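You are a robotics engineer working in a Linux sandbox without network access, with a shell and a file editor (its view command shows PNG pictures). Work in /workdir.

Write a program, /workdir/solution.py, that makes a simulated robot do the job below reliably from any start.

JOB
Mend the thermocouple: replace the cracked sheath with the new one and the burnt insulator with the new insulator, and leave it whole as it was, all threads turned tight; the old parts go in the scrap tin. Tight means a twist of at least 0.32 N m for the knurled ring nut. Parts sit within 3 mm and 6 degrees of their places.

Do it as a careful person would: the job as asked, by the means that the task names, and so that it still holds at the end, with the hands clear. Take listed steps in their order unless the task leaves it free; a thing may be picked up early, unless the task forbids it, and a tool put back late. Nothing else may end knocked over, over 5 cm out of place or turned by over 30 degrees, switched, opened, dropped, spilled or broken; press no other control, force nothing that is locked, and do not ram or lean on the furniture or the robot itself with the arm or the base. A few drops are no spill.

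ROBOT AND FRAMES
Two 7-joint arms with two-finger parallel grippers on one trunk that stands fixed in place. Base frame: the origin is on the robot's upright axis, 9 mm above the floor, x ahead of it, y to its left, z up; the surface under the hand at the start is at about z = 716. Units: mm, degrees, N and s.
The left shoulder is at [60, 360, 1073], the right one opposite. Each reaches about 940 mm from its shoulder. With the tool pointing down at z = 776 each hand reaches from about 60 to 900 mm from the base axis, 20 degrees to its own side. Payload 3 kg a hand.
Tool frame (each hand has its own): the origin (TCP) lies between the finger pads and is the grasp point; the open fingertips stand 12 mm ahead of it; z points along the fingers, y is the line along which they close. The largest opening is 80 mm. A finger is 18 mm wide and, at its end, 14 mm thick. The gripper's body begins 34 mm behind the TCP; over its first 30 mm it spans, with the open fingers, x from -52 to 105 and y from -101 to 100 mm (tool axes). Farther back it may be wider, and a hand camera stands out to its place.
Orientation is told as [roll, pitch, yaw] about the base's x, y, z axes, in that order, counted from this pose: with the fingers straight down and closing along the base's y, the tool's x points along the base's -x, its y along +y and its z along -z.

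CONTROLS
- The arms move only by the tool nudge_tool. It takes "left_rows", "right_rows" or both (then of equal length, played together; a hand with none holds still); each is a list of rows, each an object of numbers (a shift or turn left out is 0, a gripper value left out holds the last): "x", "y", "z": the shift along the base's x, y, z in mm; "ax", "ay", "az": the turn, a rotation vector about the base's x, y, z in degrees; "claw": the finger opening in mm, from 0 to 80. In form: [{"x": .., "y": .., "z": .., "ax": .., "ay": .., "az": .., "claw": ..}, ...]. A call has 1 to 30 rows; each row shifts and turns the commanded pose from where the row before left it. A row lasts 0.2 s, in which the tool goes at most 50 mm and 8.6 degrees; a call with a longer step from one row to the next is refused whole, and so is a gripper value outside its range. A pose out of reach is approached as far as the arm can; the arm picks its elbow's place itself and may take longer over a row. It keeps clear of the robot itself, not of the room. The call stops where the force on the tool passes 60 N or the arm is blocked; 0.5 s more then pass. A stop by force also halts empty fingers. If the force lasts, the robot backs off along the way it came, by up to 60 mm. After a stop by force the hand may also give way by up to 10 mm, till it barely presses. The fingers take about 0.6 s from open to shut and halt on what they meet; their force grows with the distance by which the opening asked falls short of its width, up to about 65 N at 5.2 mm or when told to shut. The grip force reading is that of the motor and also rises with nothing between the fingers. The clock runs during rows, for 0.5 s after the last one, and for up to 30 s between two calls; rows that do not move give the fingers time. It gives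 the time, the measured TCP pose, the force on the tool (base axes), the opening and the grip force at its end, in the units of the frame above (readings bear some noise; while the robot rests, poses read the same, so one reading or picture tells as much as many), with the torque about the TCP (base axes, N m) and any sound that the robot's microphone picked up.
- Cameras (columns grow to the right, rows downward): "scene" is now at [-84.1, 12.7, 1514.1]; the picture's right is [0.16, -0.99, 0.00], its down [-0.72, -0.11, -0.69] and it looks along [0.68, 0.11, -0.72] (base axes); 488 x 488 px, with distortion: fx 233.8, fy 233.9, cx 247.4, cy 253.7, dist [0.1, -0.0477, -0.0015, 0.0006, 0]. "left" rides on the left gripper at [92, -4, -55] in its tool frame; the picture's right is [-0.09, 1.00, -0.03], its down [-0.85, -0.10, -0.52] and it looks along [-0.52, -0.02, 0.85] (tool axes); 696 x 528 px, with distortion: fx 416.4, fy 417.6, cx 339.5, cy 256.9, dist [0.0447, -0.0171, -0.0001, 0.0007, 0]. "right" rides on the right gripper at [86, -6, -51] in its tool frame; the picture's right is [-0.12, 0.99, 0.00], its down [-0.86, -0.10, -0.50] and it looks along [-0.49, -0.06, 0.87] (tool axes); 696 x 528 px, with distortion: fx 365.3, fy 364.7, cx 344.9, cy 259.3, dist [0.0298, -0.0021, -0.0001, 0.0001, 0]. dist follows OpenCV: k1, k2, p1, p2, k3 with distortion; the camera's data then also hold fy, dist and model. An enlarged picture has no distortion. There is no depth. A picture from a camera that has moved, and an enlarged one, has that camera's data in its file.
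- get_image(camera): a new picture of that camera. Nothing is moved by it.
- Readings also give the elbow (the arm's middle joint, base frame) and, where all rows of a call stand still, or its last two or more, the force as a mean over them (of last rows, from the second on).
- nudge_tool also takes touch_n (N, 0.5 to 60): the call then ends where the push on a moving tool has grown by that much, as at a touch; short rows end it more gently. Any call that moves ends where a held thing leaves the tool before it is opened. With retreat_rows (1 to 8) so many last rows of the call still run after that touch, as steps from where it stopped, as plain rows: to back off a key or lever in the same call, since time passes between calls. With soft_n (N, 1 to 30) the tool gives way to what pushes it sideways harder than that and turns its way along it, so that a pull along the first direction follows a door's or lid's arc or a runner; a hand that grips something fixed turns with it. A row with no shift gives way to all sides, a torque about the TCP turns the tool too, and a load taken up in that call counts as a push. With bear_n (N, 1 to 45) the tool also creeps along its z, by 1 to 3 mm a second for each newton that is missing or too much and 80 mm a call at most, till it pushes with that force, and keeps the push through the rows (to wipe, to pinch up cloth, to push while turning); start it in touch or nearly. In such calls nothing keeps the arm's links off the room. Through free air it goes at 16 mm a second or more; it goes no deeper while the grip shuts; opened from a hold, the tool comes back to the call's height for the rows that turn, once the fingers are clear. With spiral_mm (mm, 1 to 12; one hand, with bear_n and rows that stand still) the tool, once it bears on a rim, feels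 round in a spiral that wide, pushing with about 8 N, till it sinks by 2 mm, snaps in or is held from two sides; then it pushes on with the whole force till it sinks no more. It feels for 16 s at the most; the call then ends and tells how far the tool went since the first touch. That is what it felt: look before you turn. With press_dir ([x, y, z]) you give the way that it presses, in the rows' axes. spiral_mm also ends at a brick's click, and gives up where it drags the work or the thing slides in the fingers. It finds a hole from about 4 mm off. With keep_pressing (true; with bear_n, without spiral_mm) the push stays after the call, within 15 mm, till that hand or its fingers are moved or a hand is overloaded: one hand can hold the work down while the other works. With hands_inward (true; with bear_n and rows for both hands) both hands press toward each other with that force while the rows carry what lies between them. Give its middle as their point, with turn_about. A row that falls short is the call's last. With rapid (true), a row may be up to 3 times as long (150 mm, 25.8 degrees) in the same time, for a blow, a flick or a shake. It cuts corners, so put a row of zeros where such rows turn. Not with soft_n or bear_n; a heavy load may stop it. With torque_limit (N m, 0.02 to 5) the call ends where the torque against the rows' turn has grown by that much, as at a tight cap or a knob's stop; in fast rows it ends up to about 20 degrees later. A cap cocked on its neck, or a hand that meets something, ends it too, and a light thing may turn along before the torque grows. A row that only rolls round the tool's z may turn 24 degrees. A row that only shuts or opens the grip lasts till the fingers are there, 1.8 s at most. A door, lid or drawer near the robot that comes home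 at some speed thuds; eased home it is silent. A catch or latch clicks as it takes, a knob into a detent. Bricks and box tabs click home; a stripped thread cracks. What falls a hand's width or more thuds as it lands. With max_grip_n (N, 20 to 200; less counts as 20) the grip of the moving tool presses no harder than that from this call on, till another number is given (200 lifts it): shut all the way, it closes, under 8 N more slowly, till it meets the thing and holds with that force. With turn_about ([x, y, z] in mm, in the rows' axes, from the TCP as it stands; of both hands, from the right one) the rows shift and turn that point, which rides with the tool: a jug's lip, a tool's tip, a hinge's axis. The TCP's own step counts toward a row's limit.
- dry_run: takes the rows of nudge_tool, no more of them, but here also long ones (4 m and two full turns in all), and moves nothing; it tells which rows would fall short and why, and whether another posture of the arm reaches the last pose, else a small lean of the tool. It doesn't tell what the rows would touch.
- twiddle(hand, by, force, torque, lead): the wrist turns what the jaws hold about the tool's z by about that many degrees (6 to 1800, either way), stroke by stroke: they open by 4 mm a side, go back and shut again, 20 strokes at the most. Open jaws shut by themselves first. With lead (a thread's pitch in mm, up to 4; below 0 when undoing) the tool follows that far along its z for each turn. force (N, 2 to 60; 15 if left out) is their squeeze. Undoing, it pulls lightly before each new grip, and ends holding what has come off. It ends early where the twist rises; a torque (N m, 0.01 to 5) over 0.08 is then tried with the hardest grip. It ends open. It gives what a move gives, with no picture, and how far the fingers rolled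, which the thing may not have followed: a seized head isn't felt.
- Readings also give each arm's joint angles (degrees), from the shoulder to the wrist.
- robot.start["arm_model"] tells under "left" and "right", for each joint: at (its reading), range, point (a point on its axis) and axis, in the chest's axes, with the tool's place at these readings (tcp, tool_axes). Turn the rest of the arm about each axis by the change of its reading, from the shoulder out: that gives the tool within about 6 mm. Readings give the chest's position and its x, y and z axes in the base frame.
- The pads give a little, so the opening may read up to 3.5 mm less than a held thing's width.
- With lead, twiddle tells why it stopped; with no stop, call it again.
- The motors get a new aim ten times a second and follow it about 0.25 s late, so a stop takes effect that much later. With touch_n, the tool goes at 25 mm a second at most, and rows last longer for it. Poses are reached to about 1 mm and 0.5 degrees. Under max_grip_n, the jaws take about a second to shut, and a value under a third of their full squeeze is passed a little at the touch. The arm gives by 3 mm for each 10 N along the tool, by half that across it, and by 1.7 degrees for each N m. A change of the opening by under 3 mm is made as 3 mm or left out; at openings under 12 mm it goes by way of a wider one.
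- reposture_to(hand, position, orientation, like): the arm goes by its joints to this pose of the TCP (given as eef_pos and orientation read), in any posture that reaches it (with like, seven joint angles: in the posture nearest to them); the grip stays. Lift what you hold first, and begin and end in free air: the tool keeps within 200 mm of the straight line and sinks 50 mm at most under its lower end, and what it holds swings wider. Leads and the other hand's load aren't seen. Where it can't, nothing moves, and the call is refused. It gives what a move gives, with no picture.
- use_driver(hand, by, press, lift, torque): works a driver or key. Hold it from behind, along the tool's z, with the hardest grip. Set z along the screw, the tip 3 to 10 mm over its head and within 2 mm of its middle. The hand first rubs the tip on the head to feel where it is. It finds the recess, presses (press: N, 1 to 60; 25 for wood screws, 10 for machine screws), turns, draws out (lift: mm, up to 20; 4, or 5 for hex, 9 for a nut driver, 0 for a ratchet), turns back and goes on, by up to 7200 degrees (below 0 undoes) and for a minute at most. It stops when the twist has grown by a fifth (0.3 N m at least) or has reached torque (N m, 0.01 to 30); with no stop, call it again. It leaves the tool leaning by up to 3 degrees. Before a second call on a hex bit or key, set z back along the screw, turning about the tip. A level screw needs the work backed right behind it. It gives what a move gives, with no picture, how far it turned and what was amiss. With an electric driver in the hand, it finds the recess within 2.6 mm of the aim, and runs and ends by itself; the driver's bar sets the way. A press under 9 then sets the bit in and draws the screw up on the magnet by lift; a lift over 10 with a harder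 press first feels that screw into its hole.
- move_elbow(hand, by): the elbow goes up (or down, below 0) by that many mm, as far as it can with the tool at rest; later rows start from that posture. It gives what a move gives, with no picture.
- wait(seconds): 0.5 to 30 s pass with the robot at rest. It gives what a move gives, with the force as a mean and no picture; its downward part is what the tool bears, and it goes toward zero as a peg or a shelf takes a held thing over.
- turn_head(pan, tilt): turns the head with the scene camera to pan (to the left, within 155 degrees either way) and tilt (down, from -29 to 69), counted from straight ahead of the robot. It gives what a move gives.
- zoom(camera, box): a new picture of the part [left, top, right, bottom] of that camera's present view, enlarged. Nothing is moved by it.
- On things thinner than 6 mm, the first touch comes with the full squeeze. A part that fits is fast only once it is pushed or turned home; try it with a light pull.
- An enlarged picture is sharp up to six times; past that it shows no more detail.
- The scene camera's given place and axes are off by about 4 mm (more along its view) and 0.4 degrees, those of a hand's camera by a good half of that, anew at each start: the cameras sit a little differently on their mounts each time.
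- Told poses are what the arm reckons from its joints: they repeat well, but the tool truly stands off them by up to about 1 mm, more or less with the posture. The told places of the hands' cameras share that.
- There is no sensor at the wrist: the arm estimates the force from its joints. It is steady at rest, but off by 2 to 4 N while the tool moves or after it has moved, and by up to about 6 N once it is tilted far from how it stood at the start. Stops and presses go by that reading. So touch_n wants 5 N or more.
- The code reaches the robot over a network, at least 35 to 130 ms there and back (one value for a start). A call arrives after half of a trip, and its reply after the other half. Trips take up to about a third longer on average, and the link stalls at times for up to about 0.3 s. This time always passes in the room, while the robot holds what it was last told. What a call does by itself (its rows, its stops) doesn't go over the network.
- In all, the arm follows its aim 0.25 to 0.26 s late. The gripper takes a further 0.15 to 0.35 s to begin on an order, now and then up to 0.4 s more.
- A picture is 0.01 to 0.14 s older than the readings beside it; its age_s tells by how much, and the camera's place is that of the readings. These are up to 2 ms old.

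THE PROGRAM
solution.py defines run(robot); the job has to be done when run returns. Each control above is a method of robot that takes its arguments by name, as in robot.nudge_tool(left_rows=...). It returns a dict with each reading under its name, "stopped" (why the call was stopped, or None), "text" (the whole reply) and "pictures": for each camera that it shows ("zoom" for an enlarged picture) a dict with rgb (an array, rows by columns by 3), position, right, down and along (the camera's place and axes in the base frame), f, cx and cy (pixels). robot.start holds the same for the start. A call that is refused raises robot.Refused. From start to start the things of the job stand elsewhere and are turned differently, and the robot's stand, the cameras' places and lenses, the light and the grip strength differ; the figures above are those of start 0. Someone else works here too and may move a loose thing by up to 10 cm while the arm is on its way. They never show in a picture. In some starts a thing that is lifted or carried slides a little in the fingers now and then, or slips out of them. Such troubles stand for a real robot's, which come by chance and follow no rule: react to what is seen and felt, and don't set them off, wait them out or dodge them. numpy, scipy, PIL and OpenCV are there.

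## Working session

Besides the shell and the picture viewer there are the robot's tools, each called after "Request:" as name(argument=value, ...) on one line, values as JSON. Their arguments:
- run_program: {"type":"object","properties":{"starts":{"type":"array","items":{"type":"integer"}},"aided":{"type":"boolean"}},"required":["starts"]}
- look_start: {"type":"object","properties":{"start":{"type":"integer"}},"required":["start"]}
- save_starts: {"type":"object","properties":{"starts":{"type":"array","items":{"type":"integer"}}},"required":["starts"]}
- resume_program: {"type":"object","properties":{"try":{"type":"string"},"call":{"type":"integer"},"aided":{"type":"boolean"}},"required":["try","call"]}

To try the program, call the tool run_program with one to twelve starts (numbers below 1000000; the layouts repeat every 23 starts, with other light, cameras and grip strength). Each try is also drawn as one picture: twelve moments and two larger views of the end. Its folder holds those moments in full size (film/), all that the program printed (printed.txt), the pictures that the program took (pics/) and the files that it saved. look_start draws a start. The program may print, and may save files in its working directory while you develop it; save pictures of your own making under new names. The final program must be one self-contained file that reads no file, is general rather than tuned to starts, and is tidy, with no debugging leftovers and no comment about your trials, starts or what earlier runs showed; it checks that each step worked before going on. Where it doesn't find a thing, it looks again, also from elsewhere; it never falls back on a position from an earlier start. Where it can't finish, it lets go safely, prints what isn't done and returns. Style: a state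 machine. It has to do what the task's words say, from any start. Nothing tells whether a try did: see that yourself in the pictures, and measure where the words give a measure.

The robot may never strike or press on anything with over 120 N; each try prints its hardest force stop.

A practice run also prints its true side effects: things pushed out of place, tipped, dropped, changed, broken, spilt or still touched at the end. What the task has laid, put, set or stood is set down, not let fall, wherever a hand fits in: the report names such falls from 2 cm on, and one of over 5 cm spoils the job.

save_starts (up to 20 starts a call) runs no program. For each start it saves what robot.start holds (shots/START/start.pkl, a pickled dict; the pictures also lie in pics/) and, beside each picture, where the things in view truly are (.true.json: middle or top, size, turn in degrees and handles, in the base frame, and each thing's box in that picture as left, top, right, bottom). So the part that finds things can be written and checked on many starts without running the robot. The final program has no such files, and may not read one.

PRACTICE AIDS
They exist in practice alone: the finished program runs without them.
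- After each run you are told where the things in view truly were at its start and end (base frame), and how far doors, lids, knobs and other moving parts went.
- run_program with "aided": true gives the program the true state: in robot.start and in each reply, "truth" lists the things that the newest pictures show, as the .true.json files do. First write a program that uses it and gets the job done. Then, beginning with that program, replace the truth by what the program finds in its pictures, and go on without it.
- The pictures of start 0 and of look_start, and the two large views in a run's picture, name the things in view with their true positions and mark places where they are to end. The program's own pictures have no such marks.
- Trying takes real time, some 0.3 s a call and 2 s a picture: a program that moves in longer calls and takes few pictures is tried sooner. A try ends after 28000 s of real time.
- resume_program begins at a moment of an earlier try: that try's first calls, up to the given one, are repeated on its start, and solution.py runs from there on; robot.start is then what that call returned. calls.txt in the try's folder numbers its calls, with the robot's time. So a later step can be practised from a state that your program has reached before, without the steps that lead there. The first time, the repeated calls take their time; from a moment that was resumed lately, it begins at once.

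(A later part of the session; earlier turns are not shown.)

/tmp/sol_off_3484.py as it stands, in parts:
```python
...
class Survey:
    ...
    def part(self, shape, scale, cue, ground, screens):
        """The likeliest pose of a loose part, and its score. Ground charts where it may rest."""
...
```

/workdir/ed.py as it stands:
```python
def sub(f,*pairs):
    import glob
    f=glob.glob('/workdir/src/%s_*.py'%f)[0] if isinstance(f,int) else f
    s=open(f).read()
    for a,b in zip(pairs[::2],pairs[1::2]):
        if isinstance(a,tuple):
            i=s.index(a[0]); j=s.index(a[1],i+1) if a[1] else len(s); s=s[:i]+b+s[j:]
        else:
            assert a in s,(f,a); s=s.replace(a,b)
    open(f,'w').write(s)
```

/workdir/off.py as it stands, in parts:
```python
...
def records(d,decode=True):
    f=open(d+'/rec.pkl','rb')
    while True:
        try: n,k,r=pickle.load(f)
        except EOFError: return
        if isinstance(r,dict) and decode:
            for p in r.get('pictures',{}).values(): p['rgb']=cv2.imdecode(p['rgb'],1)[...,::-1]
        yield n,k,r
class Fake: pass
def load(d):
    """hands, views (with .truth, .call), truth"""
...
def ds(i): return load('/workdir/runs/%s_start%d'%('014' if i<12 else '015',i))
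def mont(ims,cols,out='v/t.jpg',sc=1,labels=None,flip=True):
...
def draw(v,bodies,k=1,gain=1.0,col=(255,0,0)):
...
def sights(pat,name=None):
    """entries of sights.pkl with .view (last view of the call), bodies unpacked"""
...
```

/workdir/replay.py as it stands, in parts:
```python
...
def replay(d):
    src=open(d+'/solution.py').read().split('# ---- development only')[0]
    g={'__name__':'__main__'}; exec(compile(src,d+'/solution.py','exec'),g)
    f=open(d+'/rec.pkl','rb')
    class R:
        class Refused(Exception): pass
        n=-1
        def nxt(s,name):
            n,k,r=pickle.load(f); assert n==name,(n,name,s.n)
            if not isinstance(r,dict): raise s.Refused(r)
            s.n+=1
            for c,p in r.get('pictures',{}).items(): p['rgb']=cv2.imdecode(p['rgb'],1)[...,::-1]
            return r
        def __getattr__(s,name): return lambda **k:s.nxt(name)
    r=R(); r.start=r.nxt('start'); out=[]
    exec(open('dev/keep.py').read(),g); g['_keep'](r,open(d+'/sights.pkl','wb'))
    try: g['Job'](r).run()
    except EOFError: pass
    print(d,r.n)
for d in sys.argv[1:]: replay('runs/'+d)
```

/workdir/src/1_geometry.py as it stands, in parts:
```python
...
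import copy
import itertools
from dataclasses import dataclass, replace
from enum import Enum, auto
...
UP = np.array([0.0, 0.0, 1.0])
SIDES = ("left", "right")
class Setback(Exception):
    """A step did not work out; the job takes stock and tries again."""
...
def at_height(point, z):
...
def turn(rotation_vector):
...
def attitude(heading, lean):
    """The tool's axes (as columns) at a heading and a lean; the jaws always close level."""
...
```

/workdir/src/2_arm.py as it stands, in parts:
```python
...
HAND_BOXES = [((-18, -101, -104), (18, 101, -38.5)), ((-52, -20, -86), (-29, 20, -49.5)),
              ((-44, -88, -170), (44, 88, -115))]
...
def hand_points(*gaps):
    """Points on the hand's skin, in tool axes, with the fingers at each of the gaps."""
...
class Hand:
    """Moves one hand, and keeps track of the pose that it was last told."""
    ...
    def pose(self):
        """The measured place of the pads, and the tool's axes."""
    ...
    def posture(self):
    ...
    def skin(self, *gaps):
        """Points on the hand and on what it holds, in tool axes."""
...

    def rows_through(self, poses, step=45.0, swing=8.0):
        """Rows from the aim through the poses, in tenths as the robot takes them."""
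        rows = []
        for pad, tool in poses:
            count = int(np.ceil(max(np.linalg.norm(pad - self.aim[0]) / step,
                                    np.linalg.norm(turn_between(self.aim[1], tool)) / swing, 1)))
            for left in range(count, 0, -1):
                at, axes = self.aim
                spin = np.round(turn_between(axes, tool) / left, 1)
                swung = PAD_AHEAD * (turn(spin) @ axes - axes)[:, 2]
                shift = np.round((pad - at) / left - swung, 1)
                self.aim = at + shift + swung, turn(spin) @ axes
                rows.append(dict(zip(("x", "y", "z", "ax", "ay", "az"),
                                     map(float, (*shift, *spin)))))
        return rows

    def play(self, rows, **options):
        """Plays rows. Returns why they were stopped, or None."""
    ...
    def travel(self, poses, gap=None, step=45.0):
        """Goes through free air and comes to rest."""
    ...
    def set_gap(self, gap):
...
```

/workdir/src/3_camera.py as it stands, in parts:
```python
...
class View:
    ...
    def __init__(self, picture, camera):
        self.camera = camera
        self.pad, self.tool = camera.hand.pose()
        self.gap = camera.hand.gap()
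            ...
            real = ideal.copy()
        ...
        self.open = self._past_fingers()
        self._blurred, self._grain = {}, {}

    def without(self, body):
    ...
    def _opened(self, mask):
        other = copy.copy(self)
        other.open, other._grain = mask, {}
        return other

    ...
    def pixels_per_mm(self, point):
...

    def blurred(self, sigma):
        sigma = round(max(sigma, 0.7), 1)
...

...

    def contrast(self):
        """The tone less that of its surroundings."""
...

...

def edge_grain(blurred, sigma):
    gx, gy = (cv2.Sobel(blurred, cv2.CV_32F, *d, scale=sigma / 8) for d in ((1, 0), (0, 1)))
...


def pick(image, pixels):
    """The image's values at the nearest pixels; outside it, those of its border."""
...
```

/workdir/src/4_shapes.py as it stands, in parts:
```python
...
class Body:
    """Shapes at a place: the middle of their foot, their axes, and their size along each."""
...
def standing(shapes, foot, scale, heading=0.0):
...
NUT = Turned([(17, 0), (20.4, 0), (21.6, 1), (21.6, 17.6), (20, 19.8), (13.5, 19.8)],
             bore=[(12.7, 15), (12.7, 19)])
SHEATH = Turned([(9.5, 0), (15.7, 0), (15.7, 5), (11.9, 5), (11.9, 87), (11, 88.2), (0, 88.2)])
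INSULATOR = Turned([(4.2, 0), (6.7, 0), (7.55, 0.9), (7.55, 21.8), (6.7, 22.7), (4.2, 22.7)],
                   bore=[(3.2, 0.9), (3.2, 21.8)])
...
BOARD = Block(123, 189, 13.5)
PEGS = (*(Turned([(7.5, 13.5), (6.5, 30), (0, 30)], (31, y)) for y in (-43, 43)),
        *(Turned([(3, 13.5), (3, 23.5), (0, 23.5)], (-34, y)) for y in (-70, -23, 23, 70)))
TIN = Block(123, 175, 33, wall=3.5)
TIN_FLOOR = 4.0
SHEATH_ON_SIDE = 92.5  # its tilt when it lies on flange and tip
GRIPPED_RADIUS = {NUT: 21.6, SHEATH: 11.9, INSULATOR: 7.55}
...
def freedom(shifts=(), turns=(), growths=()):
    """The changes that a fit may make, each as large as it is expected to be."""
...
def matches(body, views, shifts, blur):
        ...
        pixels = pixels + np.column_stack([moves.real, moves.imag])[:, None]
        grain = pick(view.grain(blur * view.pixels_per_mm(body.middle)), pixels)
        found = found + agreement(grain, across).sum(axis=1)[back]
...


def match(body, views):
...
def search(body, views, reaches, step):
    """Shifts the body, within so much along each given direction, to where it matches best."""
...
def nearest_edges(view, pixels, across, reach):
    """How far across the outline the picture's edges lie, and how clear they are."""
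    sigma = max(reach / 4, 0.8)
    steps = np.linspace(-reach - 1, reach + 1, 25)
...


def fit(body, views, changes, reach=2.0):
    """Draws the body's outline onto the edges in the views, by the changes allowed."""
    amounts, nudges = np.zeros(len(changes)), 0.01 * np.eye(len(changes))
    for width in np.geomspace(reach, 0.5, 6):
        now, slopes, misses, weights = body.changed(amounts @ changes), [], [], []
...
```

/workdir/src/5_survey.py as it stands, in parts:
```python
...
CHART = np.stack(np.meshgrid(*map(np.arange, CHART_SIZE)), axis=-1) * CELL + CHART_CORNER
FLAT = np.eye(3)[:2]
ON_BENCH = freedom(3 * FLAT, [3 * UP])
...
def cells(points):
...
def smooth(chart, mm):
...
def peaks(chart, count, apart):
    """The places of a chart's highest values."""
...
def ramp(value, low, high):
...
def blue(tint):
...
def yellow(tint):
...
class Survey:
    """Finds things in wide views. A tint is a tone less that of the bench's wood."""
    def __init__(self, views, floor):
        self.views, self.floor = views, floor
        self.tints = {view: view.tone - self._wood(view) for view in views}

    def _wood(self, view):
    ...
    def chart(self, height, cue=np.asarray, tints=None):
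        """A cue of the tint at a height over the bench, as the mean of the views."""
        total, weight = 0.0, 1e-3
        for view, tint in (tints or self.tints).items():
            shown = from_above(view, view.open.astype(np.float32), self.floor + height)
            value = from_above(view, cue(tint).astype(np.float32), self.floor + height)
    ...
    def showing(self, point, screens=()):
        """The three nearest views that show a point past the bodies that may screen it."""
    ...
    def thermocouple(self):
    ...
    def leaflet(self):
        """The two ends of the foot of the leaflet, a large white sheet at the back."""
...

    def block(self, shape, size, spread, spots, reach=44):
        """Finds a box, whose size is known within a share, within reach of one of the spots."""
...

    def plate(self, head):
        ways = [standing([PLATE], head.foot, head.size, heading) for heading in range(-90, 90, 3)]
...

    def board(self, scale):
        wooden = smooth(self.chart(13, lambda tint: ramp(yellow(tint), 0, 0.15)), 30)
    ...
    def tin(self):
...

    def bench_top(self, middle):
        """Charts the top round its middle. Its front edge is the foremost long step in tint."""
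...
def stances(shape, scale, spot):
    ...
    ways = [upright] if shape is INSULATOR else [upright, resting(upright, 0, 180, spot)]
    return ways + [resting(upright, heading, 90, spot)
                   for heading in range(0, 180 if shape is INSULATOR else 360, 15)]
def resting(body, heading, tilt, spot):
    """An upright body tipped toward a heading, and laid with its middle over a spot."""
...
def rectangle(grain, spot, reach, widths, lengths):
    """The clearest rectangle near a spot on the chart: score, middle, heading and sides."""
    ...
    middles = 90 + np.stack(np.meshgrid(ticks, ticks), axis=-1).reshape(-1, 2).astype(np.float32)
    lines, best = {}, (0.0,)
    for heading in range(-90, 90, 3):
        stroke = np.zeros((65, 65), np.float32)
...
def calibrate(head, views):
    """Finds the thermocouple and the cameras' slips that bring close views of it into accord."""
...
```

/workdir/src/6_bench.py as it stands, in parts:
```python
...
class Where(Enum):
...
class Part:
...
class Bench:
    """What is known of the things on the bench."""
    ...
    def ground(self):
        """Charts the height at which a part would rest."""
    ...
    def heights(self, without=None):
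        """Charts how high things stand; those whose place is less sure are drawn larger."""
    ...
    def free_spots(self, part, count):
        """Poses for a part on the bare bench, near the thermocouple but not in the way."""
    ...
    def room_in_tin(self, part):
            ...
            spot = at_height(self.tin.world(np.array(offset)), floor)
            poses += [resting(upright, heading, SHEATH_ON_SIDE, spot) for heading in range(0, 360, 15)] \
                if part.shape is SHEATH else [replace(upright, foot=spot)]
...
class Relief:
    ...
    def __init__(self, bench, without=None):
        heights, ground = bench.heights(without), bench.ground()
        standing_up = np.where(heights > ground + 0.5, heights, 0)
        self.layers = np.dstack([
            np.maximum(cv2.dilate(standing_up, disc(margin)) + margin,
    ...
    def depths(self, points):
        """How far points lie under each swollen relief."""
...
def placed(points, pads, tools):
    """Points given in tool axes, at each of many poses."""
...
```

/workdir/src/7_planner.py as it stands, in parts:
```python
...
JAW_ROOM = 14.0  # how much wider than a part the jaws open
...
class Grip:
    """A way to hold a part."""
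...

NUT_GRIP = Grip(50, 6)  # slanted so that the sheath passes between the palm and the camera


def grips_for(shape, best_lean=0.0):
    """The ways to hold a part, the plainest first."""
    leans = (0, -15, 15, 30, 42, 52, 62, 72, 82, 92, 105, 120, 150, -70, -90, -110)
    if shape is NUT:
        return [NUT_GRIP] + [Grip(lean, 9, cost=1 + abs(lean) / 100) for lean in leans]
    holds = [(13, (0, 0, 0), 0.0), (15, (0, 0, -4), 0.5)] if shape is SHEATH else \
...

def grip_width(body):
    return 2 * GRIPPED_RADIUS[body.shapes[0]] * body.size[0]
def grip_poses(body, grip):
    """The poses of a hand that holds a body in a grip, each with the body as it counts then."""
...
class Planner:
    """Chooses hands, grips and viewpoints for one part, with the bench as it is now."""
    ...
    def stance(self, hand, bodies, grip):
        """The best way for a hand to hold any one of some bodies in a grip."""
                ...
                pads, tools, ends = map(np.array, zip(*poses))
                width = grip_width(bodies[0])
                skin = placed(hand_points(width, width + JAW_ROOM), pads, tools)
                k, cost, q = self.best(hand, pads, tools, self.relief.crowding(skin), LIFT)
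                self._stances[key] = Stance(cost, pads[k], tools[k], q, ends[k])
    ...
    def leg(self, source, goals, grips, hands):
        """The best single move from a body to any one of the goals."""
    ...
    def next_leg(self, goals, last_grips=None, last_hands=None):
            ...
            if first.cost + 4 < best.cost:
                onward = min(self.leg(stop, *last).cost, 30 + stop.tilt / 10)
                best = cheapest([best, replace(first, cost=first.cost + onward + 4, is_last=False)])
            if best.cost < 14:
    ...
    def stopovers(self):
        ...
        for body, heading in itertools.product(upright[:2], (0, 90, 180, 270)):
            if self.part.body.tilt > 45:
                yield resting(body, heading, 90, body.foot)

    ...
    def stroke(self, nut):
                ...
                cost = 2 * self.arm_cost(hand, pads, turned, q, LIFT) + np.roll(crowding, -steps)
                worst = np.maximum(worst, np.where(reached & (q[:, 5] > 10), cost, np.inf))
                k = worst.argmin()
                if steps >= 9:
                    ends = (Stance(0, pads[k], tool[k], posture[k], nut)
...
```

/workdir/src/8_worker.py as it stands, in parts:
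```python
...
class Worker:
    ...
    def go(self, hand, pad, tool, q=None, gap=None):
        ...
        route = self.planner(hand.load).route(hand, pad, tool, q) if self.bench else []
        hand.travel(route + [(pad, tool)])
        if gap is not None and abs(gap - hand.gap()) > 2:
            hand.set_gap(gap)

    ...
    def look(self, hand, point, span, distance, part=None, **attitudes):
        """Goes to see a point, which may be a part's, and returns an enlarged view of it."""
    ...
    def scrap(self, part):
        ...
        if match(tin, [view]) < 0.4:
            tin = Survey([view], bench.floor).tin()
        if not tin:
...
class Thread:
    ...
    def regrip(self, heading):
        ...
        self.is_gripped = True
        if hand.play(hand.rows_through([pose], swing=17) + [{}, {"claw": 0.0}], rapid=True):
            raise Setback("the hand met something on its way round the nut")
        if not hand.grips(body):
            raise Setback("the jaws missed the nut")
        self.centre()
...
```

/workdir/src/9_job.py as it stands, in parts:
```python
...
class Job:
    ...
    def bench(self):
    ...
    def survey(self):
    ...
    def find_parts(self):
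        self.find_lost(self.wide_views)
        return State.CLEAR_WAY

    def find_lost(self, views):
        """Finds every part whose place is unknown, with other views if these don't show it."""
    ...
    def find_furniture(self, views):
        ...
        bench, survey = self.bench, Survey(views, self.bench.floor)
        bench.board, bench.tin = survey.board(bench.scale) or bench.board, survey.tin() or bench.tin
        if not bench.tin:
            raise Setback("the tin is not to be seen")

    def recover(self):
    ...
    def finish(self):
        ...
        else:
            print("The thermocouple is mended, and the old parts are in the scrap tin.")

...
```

```bash
cd /workdir && ./lg 017_start7 355 400 220; for i in 0 1 2 4 5 7; do echo "-- $i"; ./lg 017_start$i 0 999 330 | grep 'sight_tip\|thread_on\|feel_round\|sight_seat' | sed 's/ T\[[^]]*\]//; s/ q\[[^]]*\]//; s/\(thread_on.*\) m\[.*/\1/'; done
```

```text
 #364 sight_loose(right, <cracked sheath LOOSE>, h-180/l30.0) B([665.3 -338.1 751.2] tilt 92.6@120) m[0.22, 0.59, 0.59, 10.83]
 #364 next_leg((), None, None) -> Leg(36.5 left (62, 13, (0, 0, 0)) S(0.4 [624 -265 747] h120/l-30.6 q[49 72 -2 61 23 18 -31]) -> S(0.3 [632 66 815] h45/l62.0 q[40 43 1 103 -77 65 -38]) False)
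 #370 sight_loose(left, <cracked sheath LOOSE>, h120/l-30.6) B([665.1 -338.6 751.7] tilt 92.6@120) m[0.78, 0.78, 10.82]
 #370 next_leg((), None, None) -> Leg(35.6 left (62, 13, (0, 0, 0)) S(0.1 [623 -266 748] h120/l-30.6 q[50 72 -2 61 23 18 -30]) -> S(0.2 [632 66 815] h-120/l62.0 q[14 51 -2 87 60 81 39]) False)
 #375 take(<cracked sheath HELD>) gap 25.1 F[0.7 0.7 2 ] T[0.31, 0.04, 0.1] err[0.2 -0.3 0.3] q[43 72 8 62 2 16 -18] wrist 94 m[0.63, 10.56]
 #379 sight_load(left) in tool: top [10.7 -0.2 -8.2] axis lean 61.7 y 0.2 m[0.37, 0.46, 0.46]
 #384 set_down(left) goal B([632 66 730.5]) dz -0.3 m[0.37, 0.46, 0.46]
 #384 next_leg((), None, None) -> Leg(34.4 left (0, 13, (0, 0, 0)) S(0.2 [633 66 815] h-165/l0.0 q[32 37 -5 105 5 38 39]) -> S(0.2 [624 -68 815] h-180/l0.0 q[40 46 -4 87 4 46 35]) False)
 #387 sight_loose(left, <cracked sheath LOOSE>, h-165/l0.0) B([629.8 63.6 733.2] tilt 0.3@93) m[0.57, 0.57, 10.73]
 #387 next_leg((), None, None) -> Leg(34.1 left (0, 13, (0, 0, 0)) S(0.0 [630 64 817] h-180/l-0.0 q[29 36 -2 106 2 38 26]) -> S(0.0 [632 66 815] h-180/l0.0 q[29 37 -2 106 1 38 26]) False)
 #392 take(<cracked sheath HELD>) gap 25.7 F[-0.5 1.1 1.4] T[0.05, -0.06, 0.19] err[0 0.2 0.2] q[33 36 -5 106 5 38 24] wrist 235 m[0.63, 10.67]
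 #395 sight_load(left) in tool: top [-0.7 0.3 -13.4] axis lean -0.2 y 0.1 m[0.64, 0.66, 0.66]
 #400 set_down(left) goal B([632 66 730.5]) dz 2.7 m[0.64, 0.66, 0.66]
 #400 next_leg((), None, None) -> Leg(34.0 left (0, 13, (0, 0, 0)) S(0.0 [633 66 818] h-180/l-0.0 q[29 36 -2 105 1 38 26]) -> S(0.0 [632 66 815] h-180/l0.0 q[29 37 -2 106 1 38 26]) False)
-- 0
 #259 sight_tip(left) -> [-0.6 0.2 0 ] m[0.50]
 #263 thread_on(left) -> 0.63 gap 13.8 F[-0.5 -0.1 1.1] err[-0.8 -0.1 0 ]
 #268 sight_seat(left, <new insulator MOUNTED>, h0/l30.0) -> 0.78 m[0.60, 10.48]
 #280 sight_tip(left) -> [-0.5 -0.9 0 ] m[0.44]
 #284 thread_on(left) -> 0.62 gap 23.6 F[0.8 0 -0.5] err[0.2 -0.6 0 ]
 #289 sight_seat(left, <new sheath MOUNTED>, h30/l15.0) -> 1.36 m[0.69, 10.45]
 #301 sight_tip(left) -> [0.1 -2.7 0 ] m[0.78]
 #306 thread_on(left) -> 5.97 gap 41.6 F[0.6 0 -1.1] err[-0.4 -1 0 ]
 #440 sight_seat(left, <ring nut MOUNTED>, h-180/l-15.0) -> -1.03 m[0.52, 10.75]
-- 1
 #256 sight_tip(left) -> [1 0.9 0 ] m[0.56]
 #259 thread_on(left) -> 0.41 gap 14.3 F[-0.5 1.1 2.2] err[-0.3 0.1 0 ]
 #264 sight_seat(left, <new insulator MOUNTED>, h-90/l30.0) -> 0.72 m[0.55, 10.60]
 #277 sight_tip(left) -> [0.3 0.7 0 ] m[0.48]
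 #281 thread_on(left) -> 1.48 gap 23.8 F[1 -1 1.3] err[1.2 0.4 0 ]
 #286 sight_seat(left, <new sheath MOUNTED>, h15/l15.0) -> -1.27 m[0.52, 10.80]
 #302 sight_tip(right) -> [0.1 -0.6 0 ] m[0.74]
 #307 thread_on(right) -> 8.24 gap 43.2 F[-0.3 -0.9 1.2] err[-0.2 -0 0 ]
 #456 sight_seat(right, <ring nut MOUNTED>, h-180/l-15.0) -> -1.48 m[0.47, 10.69]
-- 2
 #209 sight_tip(right) -> [-1 0.2 0 ] m[0.55]
 #213 thread_on(right) -> 0.38 gap 14.9 F[0.8 -0.9 0.7] err[1.2 -0.9 0 ]
 #218 sight_seat(right, <new insulator MOUNTED>, h-30/l30.0) -> 0.92 m[0.57, 10.71]
 #230 sight_tip(right) -> [-0.1 -0.3 0 ] m[0.51]
 #235 feel_round() -> 30.40 gap 25.4 F[-0.6 -1 0.8] err[0 0 0] stopped in row 3 (right hand): it sank and bears again, or is held from two sides; the commanded pose is now the measured one
 #238 thread_on(right) -> -0.87 gap 25.4 F[0.6 -0.3 -0.5] err[-0.1 0 0.5]
 #243 sight_seat(right, <new sheath MOUNTED>, h15/l15.0) -> 1.87 m[0.52, 10.73]
 #641 sight_tip(left) -> [-0.4 1.5 0 ] m[0.69]
 #646 thread_on(left) -> 3.61 gap 45.2 F[-1.9 0.8 0.1] err[-0.5 -0.3 0 ]
 #747 sight_seat(left, <ring nut MOUNTED>, h-180/l-15.0) -> -0.36 m[0.46, 10.66]
-- 4
 #215 sight_tip(right) -> [-0.1 1.4 0 ] m[0.56]
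 #219 thread_on(right) -> 0.64 gap 14.6 F[-1.3 -3.9 2.9] err[-0.9 -1.5 0 ]
 #224 sight_seat(right, <new insulator MOUNTED>, h-90/l30.0) -> 0.89 m[0.51, 10.70]
 #238 sight_tip(left) -> [-1 0.6 0 ] m[0.49]
 #242 thread_on(left) -> -1.42 gap 25.5 F[0.7 1.2 3.5] err[0.1 -1 0.6]
 #247 sight_seat(left, <new sheath MOUNTED>, h0/l15.0) -> -1.20 m[0.48, 10.38]
 #262 sight_tip(right) -> [0.5 -1.1 0 ] m[0.65]
 #267 thread_on(right) -> 4.69 gap 46.8 F[-1.4 0.5 1.2] err[1.2 -0.7 0 ]
 #356 sight_seat(right, <ring nut MOUNTED>, h-180/l-15.0) -> -0.39 m[0.45, 10.72]
-- 5
 #205 sight_tip(left) -> [0.2 -0.1 0 ] m[0.69]
 #209 thread_on(left) -> -0.04 gap 15.1 F[-0.3 1.5 -0.4] err[-0.3 -0 0 ]
 #214 sight_seat(left, <new insulator MOUNTED>, h90/l42.0) -> inf m[0.47, 10.09]
 #217 sight_seat(left, <new insulator MOUNTED>, h-110/l-15.0) -> 0.37 m[0.58, 10.40]
 #229 sight_tip(left) -> [0.1 0 0 ] m[0.62]
 #233 thread_on(left) -> 0.75 gap 15.1 F[-1.3 0.9 -0.8] err[1.2 0.4 0 ]
 #238 sight_seat(left, <sound insulator MOUNTED>, h-90/l42.0) -> 0.54 m[0.57, 10.42]
 #250 sight_tip(left) -> [-0 0.4 0 ] m[0.51]
 #254 thread_on(left) -> 1.14 gap 15.1 F[-0.3 1.8 -1.1] err[-0.4 -0.1 0 ]
 #259 sight_seat(left, <sound insulator MOUNTED>, h-90/l30.0) -> 0.72 m[0.55, 10.36]
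-- 7
 #202 sight_tip(right) -> [-0.6 0.3 0 ] m[0.58]
 #205 thread_on(right) -> 0.15 gap 14.8 F[-1.8 0.5 -0.4] err[0.4 -0.1 0 ]
 #210 sight_seat(right, <new insulator MOUNTED>, h150/l0.0) -> 0.63 m[0.46, 10.30]
 #222 sight_tip(right) -> [-0.2 0.4 0 ] m[0.52]
 #225 thread_on(right) -> 1.51 gap 25.7 F[-0.7 -0.8 -0.3] err[0.8 -0 0 ]
 #230 sight_seat(right, <new sheath MOUNTED>, h135/l15.0) -> -0.28 m[0.53, 10.70]
 #241 sight_tip(right) -> [-0.3 -0.2 0 ] m[0.71]
 #246 thread_on(right) -> 6.46 gap 45.9 F[0.7 -0.4 -0.8] err[0.2 -0.6 0 ]
 #342 sight_seat(right, <ring nut MOUNTED>, h-180/l-15.0) -> -2.14 m[0.54, 10.74]
 #454 sight_seat(right, <ring nut MOUNTED>, h-180/l-15.0) -> -2.08 m[0.54, 10.74]
 #493 sight_seat(right, <ring nut MOUNTED>, h-180/l-15.0) -> -2.12 m[0.54, 10.75]
```

```bash
cd /workdir && ./py - <<'E'
from off import *
for run,a,b,s in(('017_start4',41,60,'right'),('017_start4',73,80,'right'),('017_start4',94,112,'right')):
  print(run)
  for c,(n,k,r) in enumerate(records('runs/'+run,False)):
    if a<=c<=b and n=='nudge_tool' and s+'_rows' in k and len(k[s+'_rows'])>1: print(c,'t%.1f'%r['time_s'],r[s+'_eef_pos'],r[s+'_orientation'],np.round(r[s+'_joint angles']),r[s+'_elbow'], r['stopped'] or '')
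E
./lg 017_start4 36 46 250 | grep stroke; ./lg 017_start4 85 100 250 | grep 'stroke(B'
```

```text
017_start4
41 t101.2 [744.9, -100.4, 798.8] [0.0, 49.8, -134.8] [  7.  50.  19.  91. 111.  10.  41.] [348.2, -298.9, 1215.0] 
43 t105.5 [748.6, -100.9, 799.3] [-0.1, 49.7, -59.8] [ 6. 72.  8. 49. 38. 83. 56.] [382.9, -316.1, 1094.1] 
45 t110.5 [744.9, -100.3, 799.6] [-0.3, 49.9, -135.5] [  3.  52.  24.  90. 111.   7.  38.] [351.9, -311.9, 1210.1] 
46 t113.1 [748.4, -100.6, 799.9] [-0.3, 49.7, -60.2] [ 4. 72. 12. 50. 35. 82. 57.] [383.0, -321.0, 1095.1] 
48 t118.1 [745.0, -99.9, 799.1] [0.3, 49.9, -134.9] [ -2.  54.  30.  89. 111.   4.  33.] [358.8, -327.8, 1201.0] 
49 t120.8 [748.6, -100.2, 799.4] [0.0, 49.9, -60.0] [ 2. 72. 16. 50. 31. 80. 58.] [384.0, -326.9, 1094.0] 
51 t125.1 [744.9, -100.0, 800.1] [-0.3, 49.9, -135.5] [ -6.  56.  36.  88. 111.   0.  29.] [362.9, -344.0, 1192.8] 
52 t127.8 [748.5, -100.6, 800.4] [-0.4, 49.8, -59.9] [ 1. 73. 18. 49. 29. 81. 59.] [384.9, -328.9, 1090.9] 
54 t133.1 [744.7, -100.4, 799.1] [0.2, 49.9, -135.0] [ -8.  58.  39.  86. 113.  -2.  24.] [366.0, -351.0, 1185.9] 
55 t135.8 [748.6, -100.9, 799.6] [-0.2, 49.6, -60.2] [-1. 73. 21. 51. 26. 79. 60.] [384.9, -335.0, 1094.3] 
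57 t142.2 [745.2, -100.1, 800.2] [0.1, 49.7, -135.0] [ -9.  59.  41.  86. 111.  -3.  25.] [367.0, -354.0, 1184.1] 
58 t145.0 [748.1, -100.3, 800.4] [-0.5, 49.8, -60.0] [-0. 73. 21. 49. 26. 80. 60.] [384.9, -332.9, 1090.0] 
60 t149.6 [745.3, -100.2, 800.7] [0.4, 50.0, -134.8] [ -8.  58.  40.  86. 112.  -2.  25.] [366.0, -352.1, 1186.1] 
017_start4
73 t183.3 [748.5, -100.6, 799.5] [-0.9, 49.5, -60.6] [-1. 73. 22. 50. 25. 80. 60.] [384.9, -333.9, 1092.1] 
75 t189.6 [744.7, -100.3, 800.4] [-0.4, 49.9, -135.5] [-25.  79.  69.  91.  68. -24.  42.] [378.0, -425.1, 1105.0] 
76 t192.2 [748.0, -99.7, 800.9] [-0.2, 49.7, -59.8] [-1. 73. 22. 50. 25. 80. 60.] [385.2, -333.9, 1093.1] 
78 t196.8 [738.4, -100.3, 787.9] [-0.3, 48.2, -131.8] [-13.  62.  46.  90.  91.  -5.  38.] [371.1, -370.1, 1173.0] stopped in row 6 (right hand): the force on the tool passed its limit at 60 N (the readings are from after the stop); the commanded pose is now the measured one
017_start4
100 t242.9 [744.7, -99.6, 913.5] [-0.3, 50.0, -135.4] [  5.  36.  21. 100.  92.   8.  64.] [305.0, -308.2, 1282.1] 
102 t249.3 [744.8, -99.5, 801.4] [-0.3, 50.0, -135.4] [  6.  50.  20.  91. 111.  10.  40.] [348.0, -302.8, 1215.1] 
104 t253.8 [748.5, -100.6, 801.7] [-0.4, 49.7, -60.3] [ 5. 71.  9. 50. 37. 82. 57.] [383.1, -317.9, 1098.2] 
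106 t258.9 [744.8, -100.5, 801.2] [-0.3, 49.9, -135.2] [  1.  52.  26.  90. 110.   7.  38.] [353.0, -316.9, 1209.9] 
107 t261.5 [748.7, -100.7, 801.6] [-0.4, 49.9, -60.4] [ 3. 72. 14. 50. 33. 81. 58.] [383.9, -324.1, 1097.1] 
109 t266.7 [744.6, -100.6, 801.6] [-0.1, 50.0, -135.1] [ -5.  55.  34.  88. 111.   2.  31.] [360.9, -339.0, 1198.2] 
110 t269.3 [748.8, -101.1, 801.9] [-0.2, 49.8, -60.1] [ 1. 72. 18. 50. 29. 80. 59.] [383.8, -329.8, 1095.1] 
112 t274.3 [745.2, -99.8, 801.9] [-0.4, 49.9, -135.6] [ -8.  57.  38.  87. 111.  -1.  28.] [365.1, -349.0, 1190.0] 
 #38 stroke(B([747 -98.4 781.4])) -> Leg(3.4 right (50, 6, (0.0, 0.0, 0.0)) S(0.0 [747 -98 797] h45/l50.0 q[21 48 1 93 115 19 48]) -> S(0.0 [747 -98 797] h120/l50.0 q[12 72 -6 49 52 86 53]) True)
 #43 stroke(120.00) -> (75.28, None) [747.1 -98.4 781.6] gap 46.5 F[3.5 0.3 1.7] T[0.02, -0.08, 0.2] err[0.3 -0.2 0.1] q[6 72 8 49 38 83 56]
 #46 stroke(120.00) -> (74.88, None) [747 -98.3 781.8] gap 46.2 F[4.8 -1.5 1.6] T[0.07, -0.17, 0.16] err[0 -0.1 0.5] q[4 72 12 50 35 82 57]
 #98 stroke(B([747 -98 783.9])) -> Leg(3.3 right (50, 6, (0.0, 0.0, 0.0)) S(0.0 [747 -98 799] h45/l50.0 q[21 48 1 93 115 19 48]) -> S(0.0 [747 -98 799] h120/l50.0 q[12 71 -6 49 51 86 53]) True)
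```

```bash
cd /workdir
cat >> dev/keep.py <<'E'
    def nl(self, goals, *a, _f=Planner.next_leg):
        b = self.bench; names = {id(v): k for k, v in globals().items() if isinstance(v, (Turned, Block))}
        P = lambda x: x and (names[id(x.shapes[0])], x.foot, x.axes, x.size)
        pickle.dump(dict(name='plan', call=-1, at=robot.n, things=[P(x) for x in (b.head, b.plate, b.board, b.tin)], top=np.packbits(b.top), backdrop=cv2.imencode('.png', (b.backdrop / 2).astype(np.uint8))[1],
                         parts=[(p.name, names[id(p.shape)], p.where.name, P(p.body), p.seat) for p in b.parts], part=b.parts.index(self.part), goals=[P(g) for g in goals],
                         hands=[({k: v for k, v in h.reply.items() if k != 'pictures'}, h.is_parked, h.camera.slip) for h in self.hands]), f); f.flush()
        return _f(self, goals, *a)
    Planner.next_leg = nl
E
cat >> off.py <<'E'
def plans(run):
    """(call, planner, goals) for each recorded next_leg"""
    d='/workdir/runs/'+run; f=open(d+'/sights.pkl','rb'); R=Fake(); R.start=next(records(d))[2]
    U=lambda p,extra=(): p and Body((globals()[p[0]],*extra),*p[1:])
    while True:
        try: e=pickle.load(f)
        except EOFError: return
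        if e['name']!='plan': continue
        b=Bench(U(e['things'][0]),np.unpackbits(e['top']).reshape(CHART.shape[:2])>0,None); b.backdrop=cv2.imdecode(e['backdrop'],0)*2.
        b.plate,b.board,b.tin=U(e['things'][1]),U(e['things'][2],PEGS),U(e['things'][3])
        b.parts=[Part(n,globals()[s],white,Where[w],U(p),seat) for n,s,w,p,seat in e['parts']]
        H=[Hand(R,s) for s in SIDES]
        for h,(r,pk,slip) in zip(H,e['hands']): h.reply,h.is_parked,h.camera.slip=r,pk,slip; h.aim=h.pose()
        yield e['at'],Planner(b,H,b.parts[e['part']]),[U(g) for g in e['goals']]
E
sed -i "s/    try: g\['Job'\](r).run()/    try: g['Job'](r).run()\n    except AssertionError: pass/; s/    print(d,r.n)/    import resource; print(d,r.n,'MB',resource.getrusage(0).ru_maxrss\/1e3)/" replay.py
(./py replay.py 017_start5 | tail -1 & ./py replay.py 017_start7 | tail -1; wait)
cat > t2.py <<'E'
from off import *
for c,p,g in plans('017_start5'):
    if c==259:
        b=p.part.body; print(b.foot,b.tilt,b.skin()[:,2].min(),p.bench.floor,p.bench.board and p.bench.board.foot,[s.foot for s in p.bench.free_spots(p.part,6)])
        for gr in grips_for(SHEATH):
            for pad,tool,_ in grip_poses(b,gr):
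                d=p.relief.depths(placed(hand_points(25,39),pad[None],tool[None]))[0,:,0]; print(gr.lean,gr.offset,pad,'%.1f'%d.max(),hand_points(25,39)[d.argmax()],[p.stance(h,(b,),gr).cost for h in p.hands])
        break
for c,p,g in plans('017_start7'):
    if c in(364,) or c<180: print(c,p.bench.tin.foot,p.bench.tin.size,p.bench.board and p.bench.board.foot)
    if c==364: break
H,V,T=load('runs/017_start7'); V=[v for v in V if v.kind=='get_image' and 342<v.call<364]; print(T['peg board'],match(p.bench.tin,V))
mont([draw(v,[p.bench.tin,p.bench.board]) for v in V],3,sc=.6)
E
./py t2.py
```

```text
runs/017_start5 376 MB 689.984
runs/017_start7 517 MB 686.02
[689.16 436.54 747.98] 90.0 731.1347102653232 730.5758579562086 [732.71 623.36 730.58] [array([574.  , 468.  , 730.58]), array([590.  , 220.  , 730.58]), array([822.  , 172.  , 730.58]), array([608.  , 552.  , 730.58]), array([856.  ,  88.  , 730.58]), array([876.  , 622.  , 730.58])]
0 (0, 0, 0) [660.91 513.11 747.98] 53.8 [ -44.    -88.   -156.25] [inf, inf]
-15 (0, 0, 0) [660.91 513.11 747.98] 21.5 [-52.  -20.  -49.5] [inf, inf]
0 (0, 0, -4) [660.22 514.99 747.98] 53.8 [ -44.    -88.   -156.25] [inf, inf]
-15 (0, 0, -4) [660.27 514.86 749.01] 20.5 [-52.  -20.  -49.5] [inf, inf]
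62 (0, 0, 0) [660.91 513.11 747.98] 9.4 [ 9.   17.17  7.5 ] [inf, inf]
-70 (0, 0, 0) [660.91 513.11 747.98] 8.7 [ -9.   -21.83   7.5 ] [inf, inf]
72 (0, 0, 0) [660.91 513.11 747.98] 8.5 [ 9.   21.83  7.5 ] [inf, inf]
82 (0, 0, 0) [660.91 513.11 747.98] 7.3 [ 9.   17.17  7.5 ] [inf, inf]
62 (0, 0, -4) [660.95 513.   751.51] 5.9 [ 9.   17.17  7.5 ] [inf, inf]
-90 (0, 0, 0) [660.91 513.11 747.98] 6.1 [ -9.   -17.17   7.5 ] [inf, inf]
92 (0, 0, 0) [660.91 513.11 747.98] 6.4 [-9.  26.5  7.5] [inf, inf]
-70 (0, 0, -4) [661.13 512.52 751.74] 4.9 [ -9.   -17.17   7.5 ] [inf, inf]
72 (0, 0, -4) [661.18 512.4  751.78] 4.7 [ 9.   17.17  7.5 ] [inf, inf]
105 (0, 0, 0) [660.91 513.11 747.98] 8.2 [-9.   21.83  7.5 ] [inf, inf]
82 (0, 0, -4) [661.41 511.76 751.94] 3.3 [ 9.   17.17  7.5 ] [inf, inf]
-110 (0, 0, 0) [660.91 513.11 747.98] 8.7 [  9.   -17.17   7.5 ] [inf, inf]
-90 (0, 0, -4) [661.6  511.24 751.98] 2.1 [ -9.   -17.17   7.5 ] [inf, inf]
92 (0, 0, -4) [661.65 511.11 751.97] 2.2 [-4.5  17.17  7.5 ] [inf, inf]
120 (0, 0, 0) [660.91 513.11 747.98] 9.6 [-9.   17.17  7.5 ] [inf, inf]
105 (0, 0, -4) [661.96 510.26 751.84] 4.3 [-9.  26.5  7.5] [inf, inf]
-110 (0, 0, -4) [662.08 509.95 751.74] 4.9 [  9.  -26.5   7.5] [inf, inf]
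120 (0, 0, -4) [662.29 509.36 751.44] 6.1 [-9.   21.83  7.5 ] [inf, inf]
150 (0, 0, 0) [660.91 513.11 747.98] 70.5 [ -44.    17.6 -170. ] [inf, inf]
150 (0, 0, -4) [662.8  507.99 749.98] 78.4 [ -44.    17.6 -170. ] [inf, inf]
154 [ 642.07 -296.27  730.49] [0.91 1.03 0.99] [786.13  82.14 730.49]
173 [ 638.97 -297.74  730.49] [0.91 1.03 0.99] [786.13  82.14 730.49]
364 [971.09 -20.08 730.49] [0.89 0.99 1.01] [784.35  82.15 730.49]
{'name': 'peg board', 'centre': [785.0, 83.0, 747.0], 'size': [207.0, 135.0, 33.0], 'yaw': -105.0, 'tilt': 0, 'foot_top_z': [731.0, 764.0]} 0.17941207314724128
```

View /workdir/v/t.jpg

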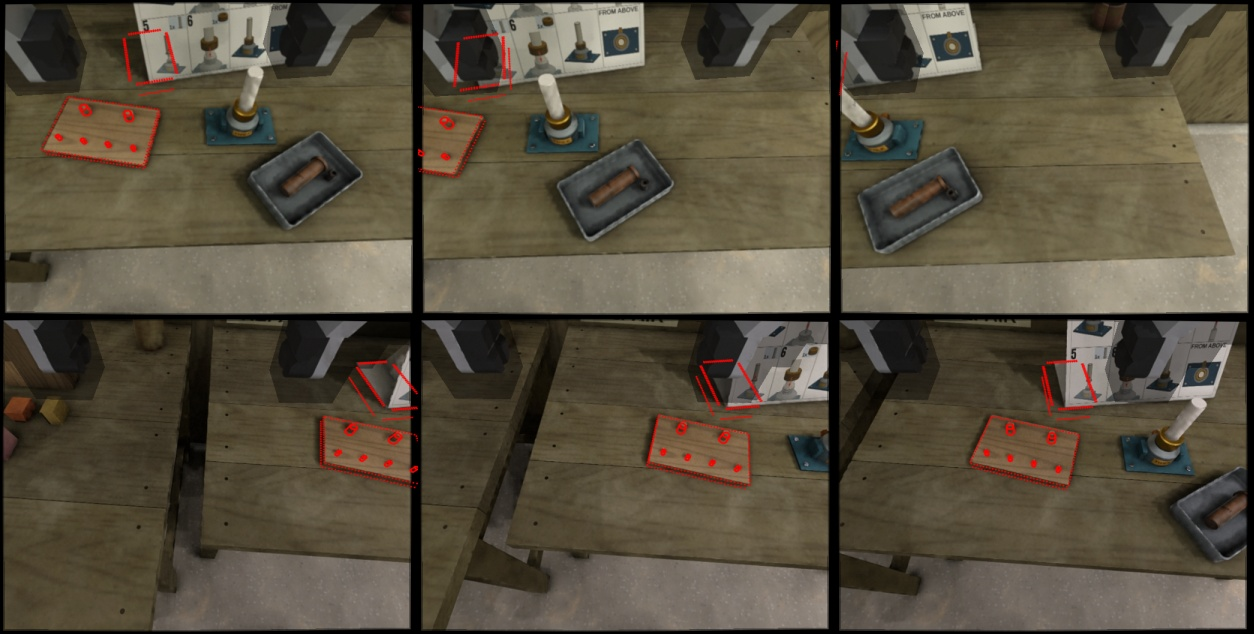

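```bash
cd /workdir && python - <<'E'
from ed import sub
sub(1,'import itertools\n','import functools\nimport itertools\n')
sub(3,"        self._blurred, self._grain = {}, {}\n","","other.open, other._grain = mask, {}","other.open = mask",
('    def blurred(self','    def contrast'),'''    @functools.lru_cache(maxsize=6)
    def blurred(self, sigma):
        return cv2.GaussianBlur(self.tone, (0, 0), sigma)

    @functools.lru_cache(maxsize=9)
    def grain(self, sigma):
        """For each pixel, the direction of the edge there (as a doubled angle) and how clear."""
        return edge_grain(self.blurred(sigma), sigma) * self.open[..., None]

''','def edge_grain','''def blur_step(sigma):
    return round(0.7 * 1.2 ** max(round(np.log(sigma / 0.7) / np.log(1.2)), 0), 2)


def edge_grain''')
sub(4,'view.grain(blur * view.pixels_per_mm(body.middle))','view.grain(blur_step(blur * view.pixels_per_mm(body.middle)))',
'sigma = max(reach / 4, 0.8)','sigma = blur_step(max(reach / 4, 0.8))',
'SHEATH_ON_SIDE = 92.5  # its tilt when it lies on flange and tip','ON_ITS_SIDE = {NUT: 90, SHEATH: 92.5, INSULATOR: 90}  # a sheath lies on flange and tip')
sub(5,'resting(upright, heading, 90, spot)','resting(upright, heading, ON_ITS_SIDE[shape], spot)',
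'self.tints = {view: view.tone - self._wood(view) for view in views}','self.woods = {view: self._wood(view) for view in views}',
'''        for view, tint in (tints or self.tints).items():
''','''        for view in self.views:
            tint = tints[view] if tints else view.tone - self.woods[view]
''',
('    def block(self','    def plate'),'''    def blocks(self, shape, size, spread, spots):
        """The two likeliest boxes near the spots, whose size is known within a share."""
        shares = np.arange(1 - spread, 1 + spread + 1e-6, 0.0125)
        widths, lengths = np.outer(2 * shape.half[:2] * size[:2], shares)
        grain = edge_grain(smooth(self.chart(shape.height * size[2]), 1.6), 2.5)
        found = sorted((rectangle(grain, spot, 44, widths, lengths) for spot in spots),
                       key=lambda entry: -entry[0])
        return [standing([shape], at_height(middle, self.floor),
                         np.append(spans / (2 * shape.half[:2]), size[2]), heading)
                for score, middle, heading, spans in found[:2] if score > 0.4]

    def clearest(self, bodies, least):
        """The body that the views show best, if they show one well enough."""
        scores = [match(body, self.showing(body.middle)) for body in bodies]
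        return bodies[np.argmax(scores)] if max(scores, default=0) > least else None

''',
('    def board(self','    def bench_top'),'''    def board(self, scale, top, known):
        """The peg board, somewhere on the bench's top, or where it is known to have been."""
        wooden = smooth(top * self.chart(13, lambda tint: ramp(yellow(tint), 0, 0.15)), 30)
        ways = self.blocks(BOARD, scale * np.ones(3), 0.025, peaks(wooden, 5, 110))
        board = self.clearest([fit(replace(way, shapes=(BOARD,), size=scale * np.ones(3)),
                                   self.showing(way.middle), ON_BENCH, 3)
                               for way in (*ways, known) if way], 0.25)
        if not board:
            return None
        ways = [replace(board, shapes=PEGS, axes=turn(a * UP) @ board.axes) for a in (0, 180)]
        pegs = max(ways, key=lambda way: search(way, self.showing(board.middle), 3 * FLAT, 1)[1])
        return replace(pegs, shapes=(BOARD, *PEGS))

    def tin(self, top, known):
        """The tin, somewhere on the bench's top, or where it is known to have been."""
        steely = smooth(top * self.chart(20, lambda tint: ramp(blue(tint), 0.1, 0.25)), 30)
        spots = [*peaks(steely - smooth(steely, 70), 5, 110), *peaks(smooth(steely, 40), 3, 150)]
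        ways = [fit(known, self.showing(known.middle), ON_BENCH, 4)] if known else []
        for tin in self.blocks(TIN, np.ones(3), 0.15, spots):
            views = self.showing(tin.middle)
            tin, _ = max((search(replace(tin, size=np.array([*size, 1])), views, 22 * FLAT, 2)
                          for size in itertools.product((0.91, 0.97, 1.03), repeat=2)),
                         key=lambda found: found[1])
            ways.append(fit(tin, views, np.vstack([ON_BENCH, freedom(growths=np.eye(3) / 25)]), 3))
        return self.clearest(ways, 0.35)

''',
'    lines, best = {}, (0.0,)\n','    lines, best = {}, (0.0, None, None, None)\n')
sub(4,'    for width in np.geomspace(reach, 0.5, 6):','    for width in np.geomspace(reach, 0.5, 6 if views else 0):')
sub(6,'SHEATH_ON_SIDE','ON_ITS_SIDE[SHEATH]',
'''        heights, ground = bench.heights(without), bench.ground()
''','''        heights, ground = bench.heights(without), bench.ground()
        self.ground = ground
''')
sub(7,('def grips_for','def grip_width'),'''@functools.cache
def grips_for(shape, best_lean=0.0):
    """The ways to hold a part, the plainest first."""
    leans = (0, -15, 15, 30, 42, 52, 62, 72, 82, 92, 105, 120, 150, -70, -90, -110)
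    grips = [Grip(lean, depth, offset, cost + abs(lean - best_lean) / 50)
             for lean in leans for depth, offset, cost in HOLDS[shape]]
    grips = [grip for grip in grips if fits_in_hand(shape, grip)]
    return [NUT_GRIP] * (shape is NUT) + sorted(grips, key=lambda grip: grip.cost)


def fits_in_hand(shape, grip):
    """Whether a part, even a large one, is clear of the palm in that grip."""
    skin = 1.1 * (shape.skin() - shape.height * UP) + grip.depth * UP
    skin = skin @ attitude(0, grip.lean) - grip.offset
    return not any(((skin > np.subtract(low, 3)) & (skin < np.add(high, 3))).all(axis=1).any()
                   for low, high in HAND_BOXES)


''',
'''between the palm and the camera
''','''between the palm and the camera
HOLDS = {  # depth, offset and cost of the other grips
    NUT: [(8, (0, 0, 0), 1.0)],
    SHEATH: [(13, (0, 0, 0), 0.0), (15, (0, 0, -4), 0.5), (32, (0, 0, -3), 1.0),
             (50, (0, 0, -3), 1.5)],
    INSULATOR: [(6, (0, 0, 0), 0.0), (10, (0, 0, -5), 0.8), (5, (4.5, 0, 0), 1.6),
                (5, (-4.5, 0, 0), 1.6)]}
''',
('''                width = grip_width(bodies[0])''','''                k, cost, q = self.best'''),'''                width, lowest = grip_width(ends[0]), ends[0].skin()[:, 2].min()
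                sunk = np.clip(pick(self.relief.ground, cells(ends[0].middle)) - lowest, 0, 4)
                skin = placed(hand_points(width, width + JAW_ROOM), pads + sunk * UP, tools)
''',
'''                onward = min(self.leg(stop, *last).cost, 30 + stop.tilt / 10)
''','''                onward = self.leg(stop, *last).cost
                if stop.tilt < source.tilt - 45:
                    onward = min(onward, 30 + stop.tilt / 10)
''',
'''            if self.part.body.tilt > 45:
                yield resting(body, heading, 90, body.foot)''','''            if self.part.body.tilt > 45:
                yield resting(body, heading, ON_ITS_SIDE[self.part.shape], body.foot)''',
'(q[:, 5] > 10)','(q[:, 5] > 17)','if steps >= 9:','if steps >= 7:')
open('src/2_arm.py','a').write('''
    def raise_elbow(self):
        """The elbow sags as the arm moves to and fro, which would straighten the wrist."""
        if abs(self.posture()[2]) > 22:
            self.reply = self.robot.move_elbow(hand=self.side, by=120)
''')
sub(8,('        if hand.play(hand.rows_through([pose], swing=17)','        if not hand.grips(body):\n            raise Setback("the jaws missed the nut'),'''        hand.travel([pose])
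        hand.raise_elbow()
        hand.set_gap(0)
''',
'''        hand.travel(route + [(pad, tool)])
''','''        hand.travel(route + [(pad, tool)])
        hand.raise_elbow()
''','Survey([view], bench.floor).tin()','Survey([hand.camera.look()], bench.floor).tin(bench.top, None)'.replace('hand.','leg.hand.'))
sub(2,'def rows_through(self, poses, step=45.0, swing=8.0):','def rows_through(self, poses, step=45.0):','/ swing, 1)))','/ 8, 1)))')
sub(9,'''        bench.board, bench.tin = survey.board(bench.scale) or bench.board, survey.tin() or bench.tin
        if not bench.tin:
            raise Setback("the tin is not to be seen")
''','''        tin = survey.tin(bench.top, bench.tin)
        if not tin:
            raise Setback("the tin is not to be seen")
        bench.tin, bench.board = tin, survey.board(bench.scale, bench.top, bench.board)
''','''        self.find_lost(self.wide_views)
''','''        self.find_lost(self.wide_views)
        self.wide_views.clear()
''')
E
cat > t_tin.py <<'E'
from off import *
def one(tag,s,b,T):
    t=time.process_time(); bo,ti=s.board(b.scale,b.top,None),s.tin(b.top,None); out=str(tag)
    for x,n in((bo,'peg board'),(ti,'scrap tin')):
        out+=' | %s'%n+(' NONE' if not x else ' d%.1f m%.2f'%(np.linalg.norm(x.foot[:2]-T[n]['centre'][:2]),match(replace(x,shapes=x.shapes[:1]),s.showing(x.middle))))
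    print(out,'%.1fs'%(time.process_time()-t),flush=True)
for i in (list(range(23))+[100,101,102,104,107])[int(sys.argv[1])::2]:
    H,V,T=ds(i) if i<99 else load('runs/017_start%d'%(i-100))
    wide=[v for v in V if v.kind=='get_image']; zs=[v for v in V if v.kind=='zoom']; del V
    head=Survey(wide[:6],720).thermocouple(); s=Survey(wide[:6],head.foot[2]); b=Bench(head,s.bench_top(head.foot),s.leaflet())
    head=calibrate(head,zs[:4]); b.head=replace(head,shapes=b.head.shapes)
    one(i,Survey(wide[-6:],head.foot[2]),b,T)
E
./par t_tin.py | paste - - | cut -c1-170
```

```text
0 | peg board d2.1 m0.73 | scrap tin d0.7 m0.59 4.0s	1 | peg board d2.2 m0.51 | scrap tin d1.9 m0.48 3.9s
2 | peg board d1.2 m0.69 | scrap tin d0.5 m0.51 4.0s	3 | peg board d5.2 m0.63 | scrap tin d1.3 m0.63 3.8s
4 | peg board d0.7 m0.54 | scrap tin d1.0 m0.52 3.9s	5 | peg board d2.7 m0.62 | scrap tin d0.9 m0.57 3.9s
6 | peg board d4.8 m0.62 | scrap tin d9.8 m0.41 4.0s	7 | peg board d2.6 m0.69 | scrap tin d2.4 m0.55 4.0s
8 | peg board d4.9 m0.49 | scrap tin d1.2 m0.51 4.0s	9 | peg board d2.0 m0.69 | scrap tin d3.4 m0.60 4.0s
10 | peg board d2.8 m0.64 | scrap tin d4.8 m0.51 3.9s	11 | peg board d2.8 m0.64 | scrap tin d2.9 m0.63 4.0s
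12 | peg board d4.3 m0.60 | scrap tin d2.8 m0.51 4.0s	13 | peg board d0.7 m0.62 | scrap tin d5.8 m0.45 3.9s
14 | peg board d3.2 m0.76 | scrap tin d2.4 m0.61 4.1s	15 | peg board d1.9 m0.62 | scrap tin d3.7 m0.60 4.0s
16 | peg board d1.3 m0.75 | scrap tin d0.9 m0.58 4.0s	17 | peg board d3.5 m0.68 | scrap tin d1.2 m0.54 4.0s
18 | peg board d3.0 m0.68 | scrap tin d3.4 m0.59 4.0s	19 | peg board d1.1 m0.67 | scrap tin d3.0 m0.55 3.9s
20 | peg board d3.5 m0.61 | scrap tin d2.8 m0.54 4.0s	21 | peg board d3.4 m0.60 | scrap tin d3.5 m0.51 4.0s
22 | peg board d0.7 m0.66 | scrap tin d1.7 m0.57 4.0s	100 | peg board d1.7 m0.73 | scrap tin d2.0 m0.65 4.0s
101 | peg board d1.0 m0.62 | scrap tin d0.3 m0.55 4.0s	102 | peg board d2.0 m0.72 | scrap tin d0.9 m0.56 4.0s
104 | peg board d2.8 m0.55 | scrap tin d1.7 m0.55 4.0s	107 | peg board d1.3 m0.71 | scrap tin d1.0 m0.59 4.0s
```

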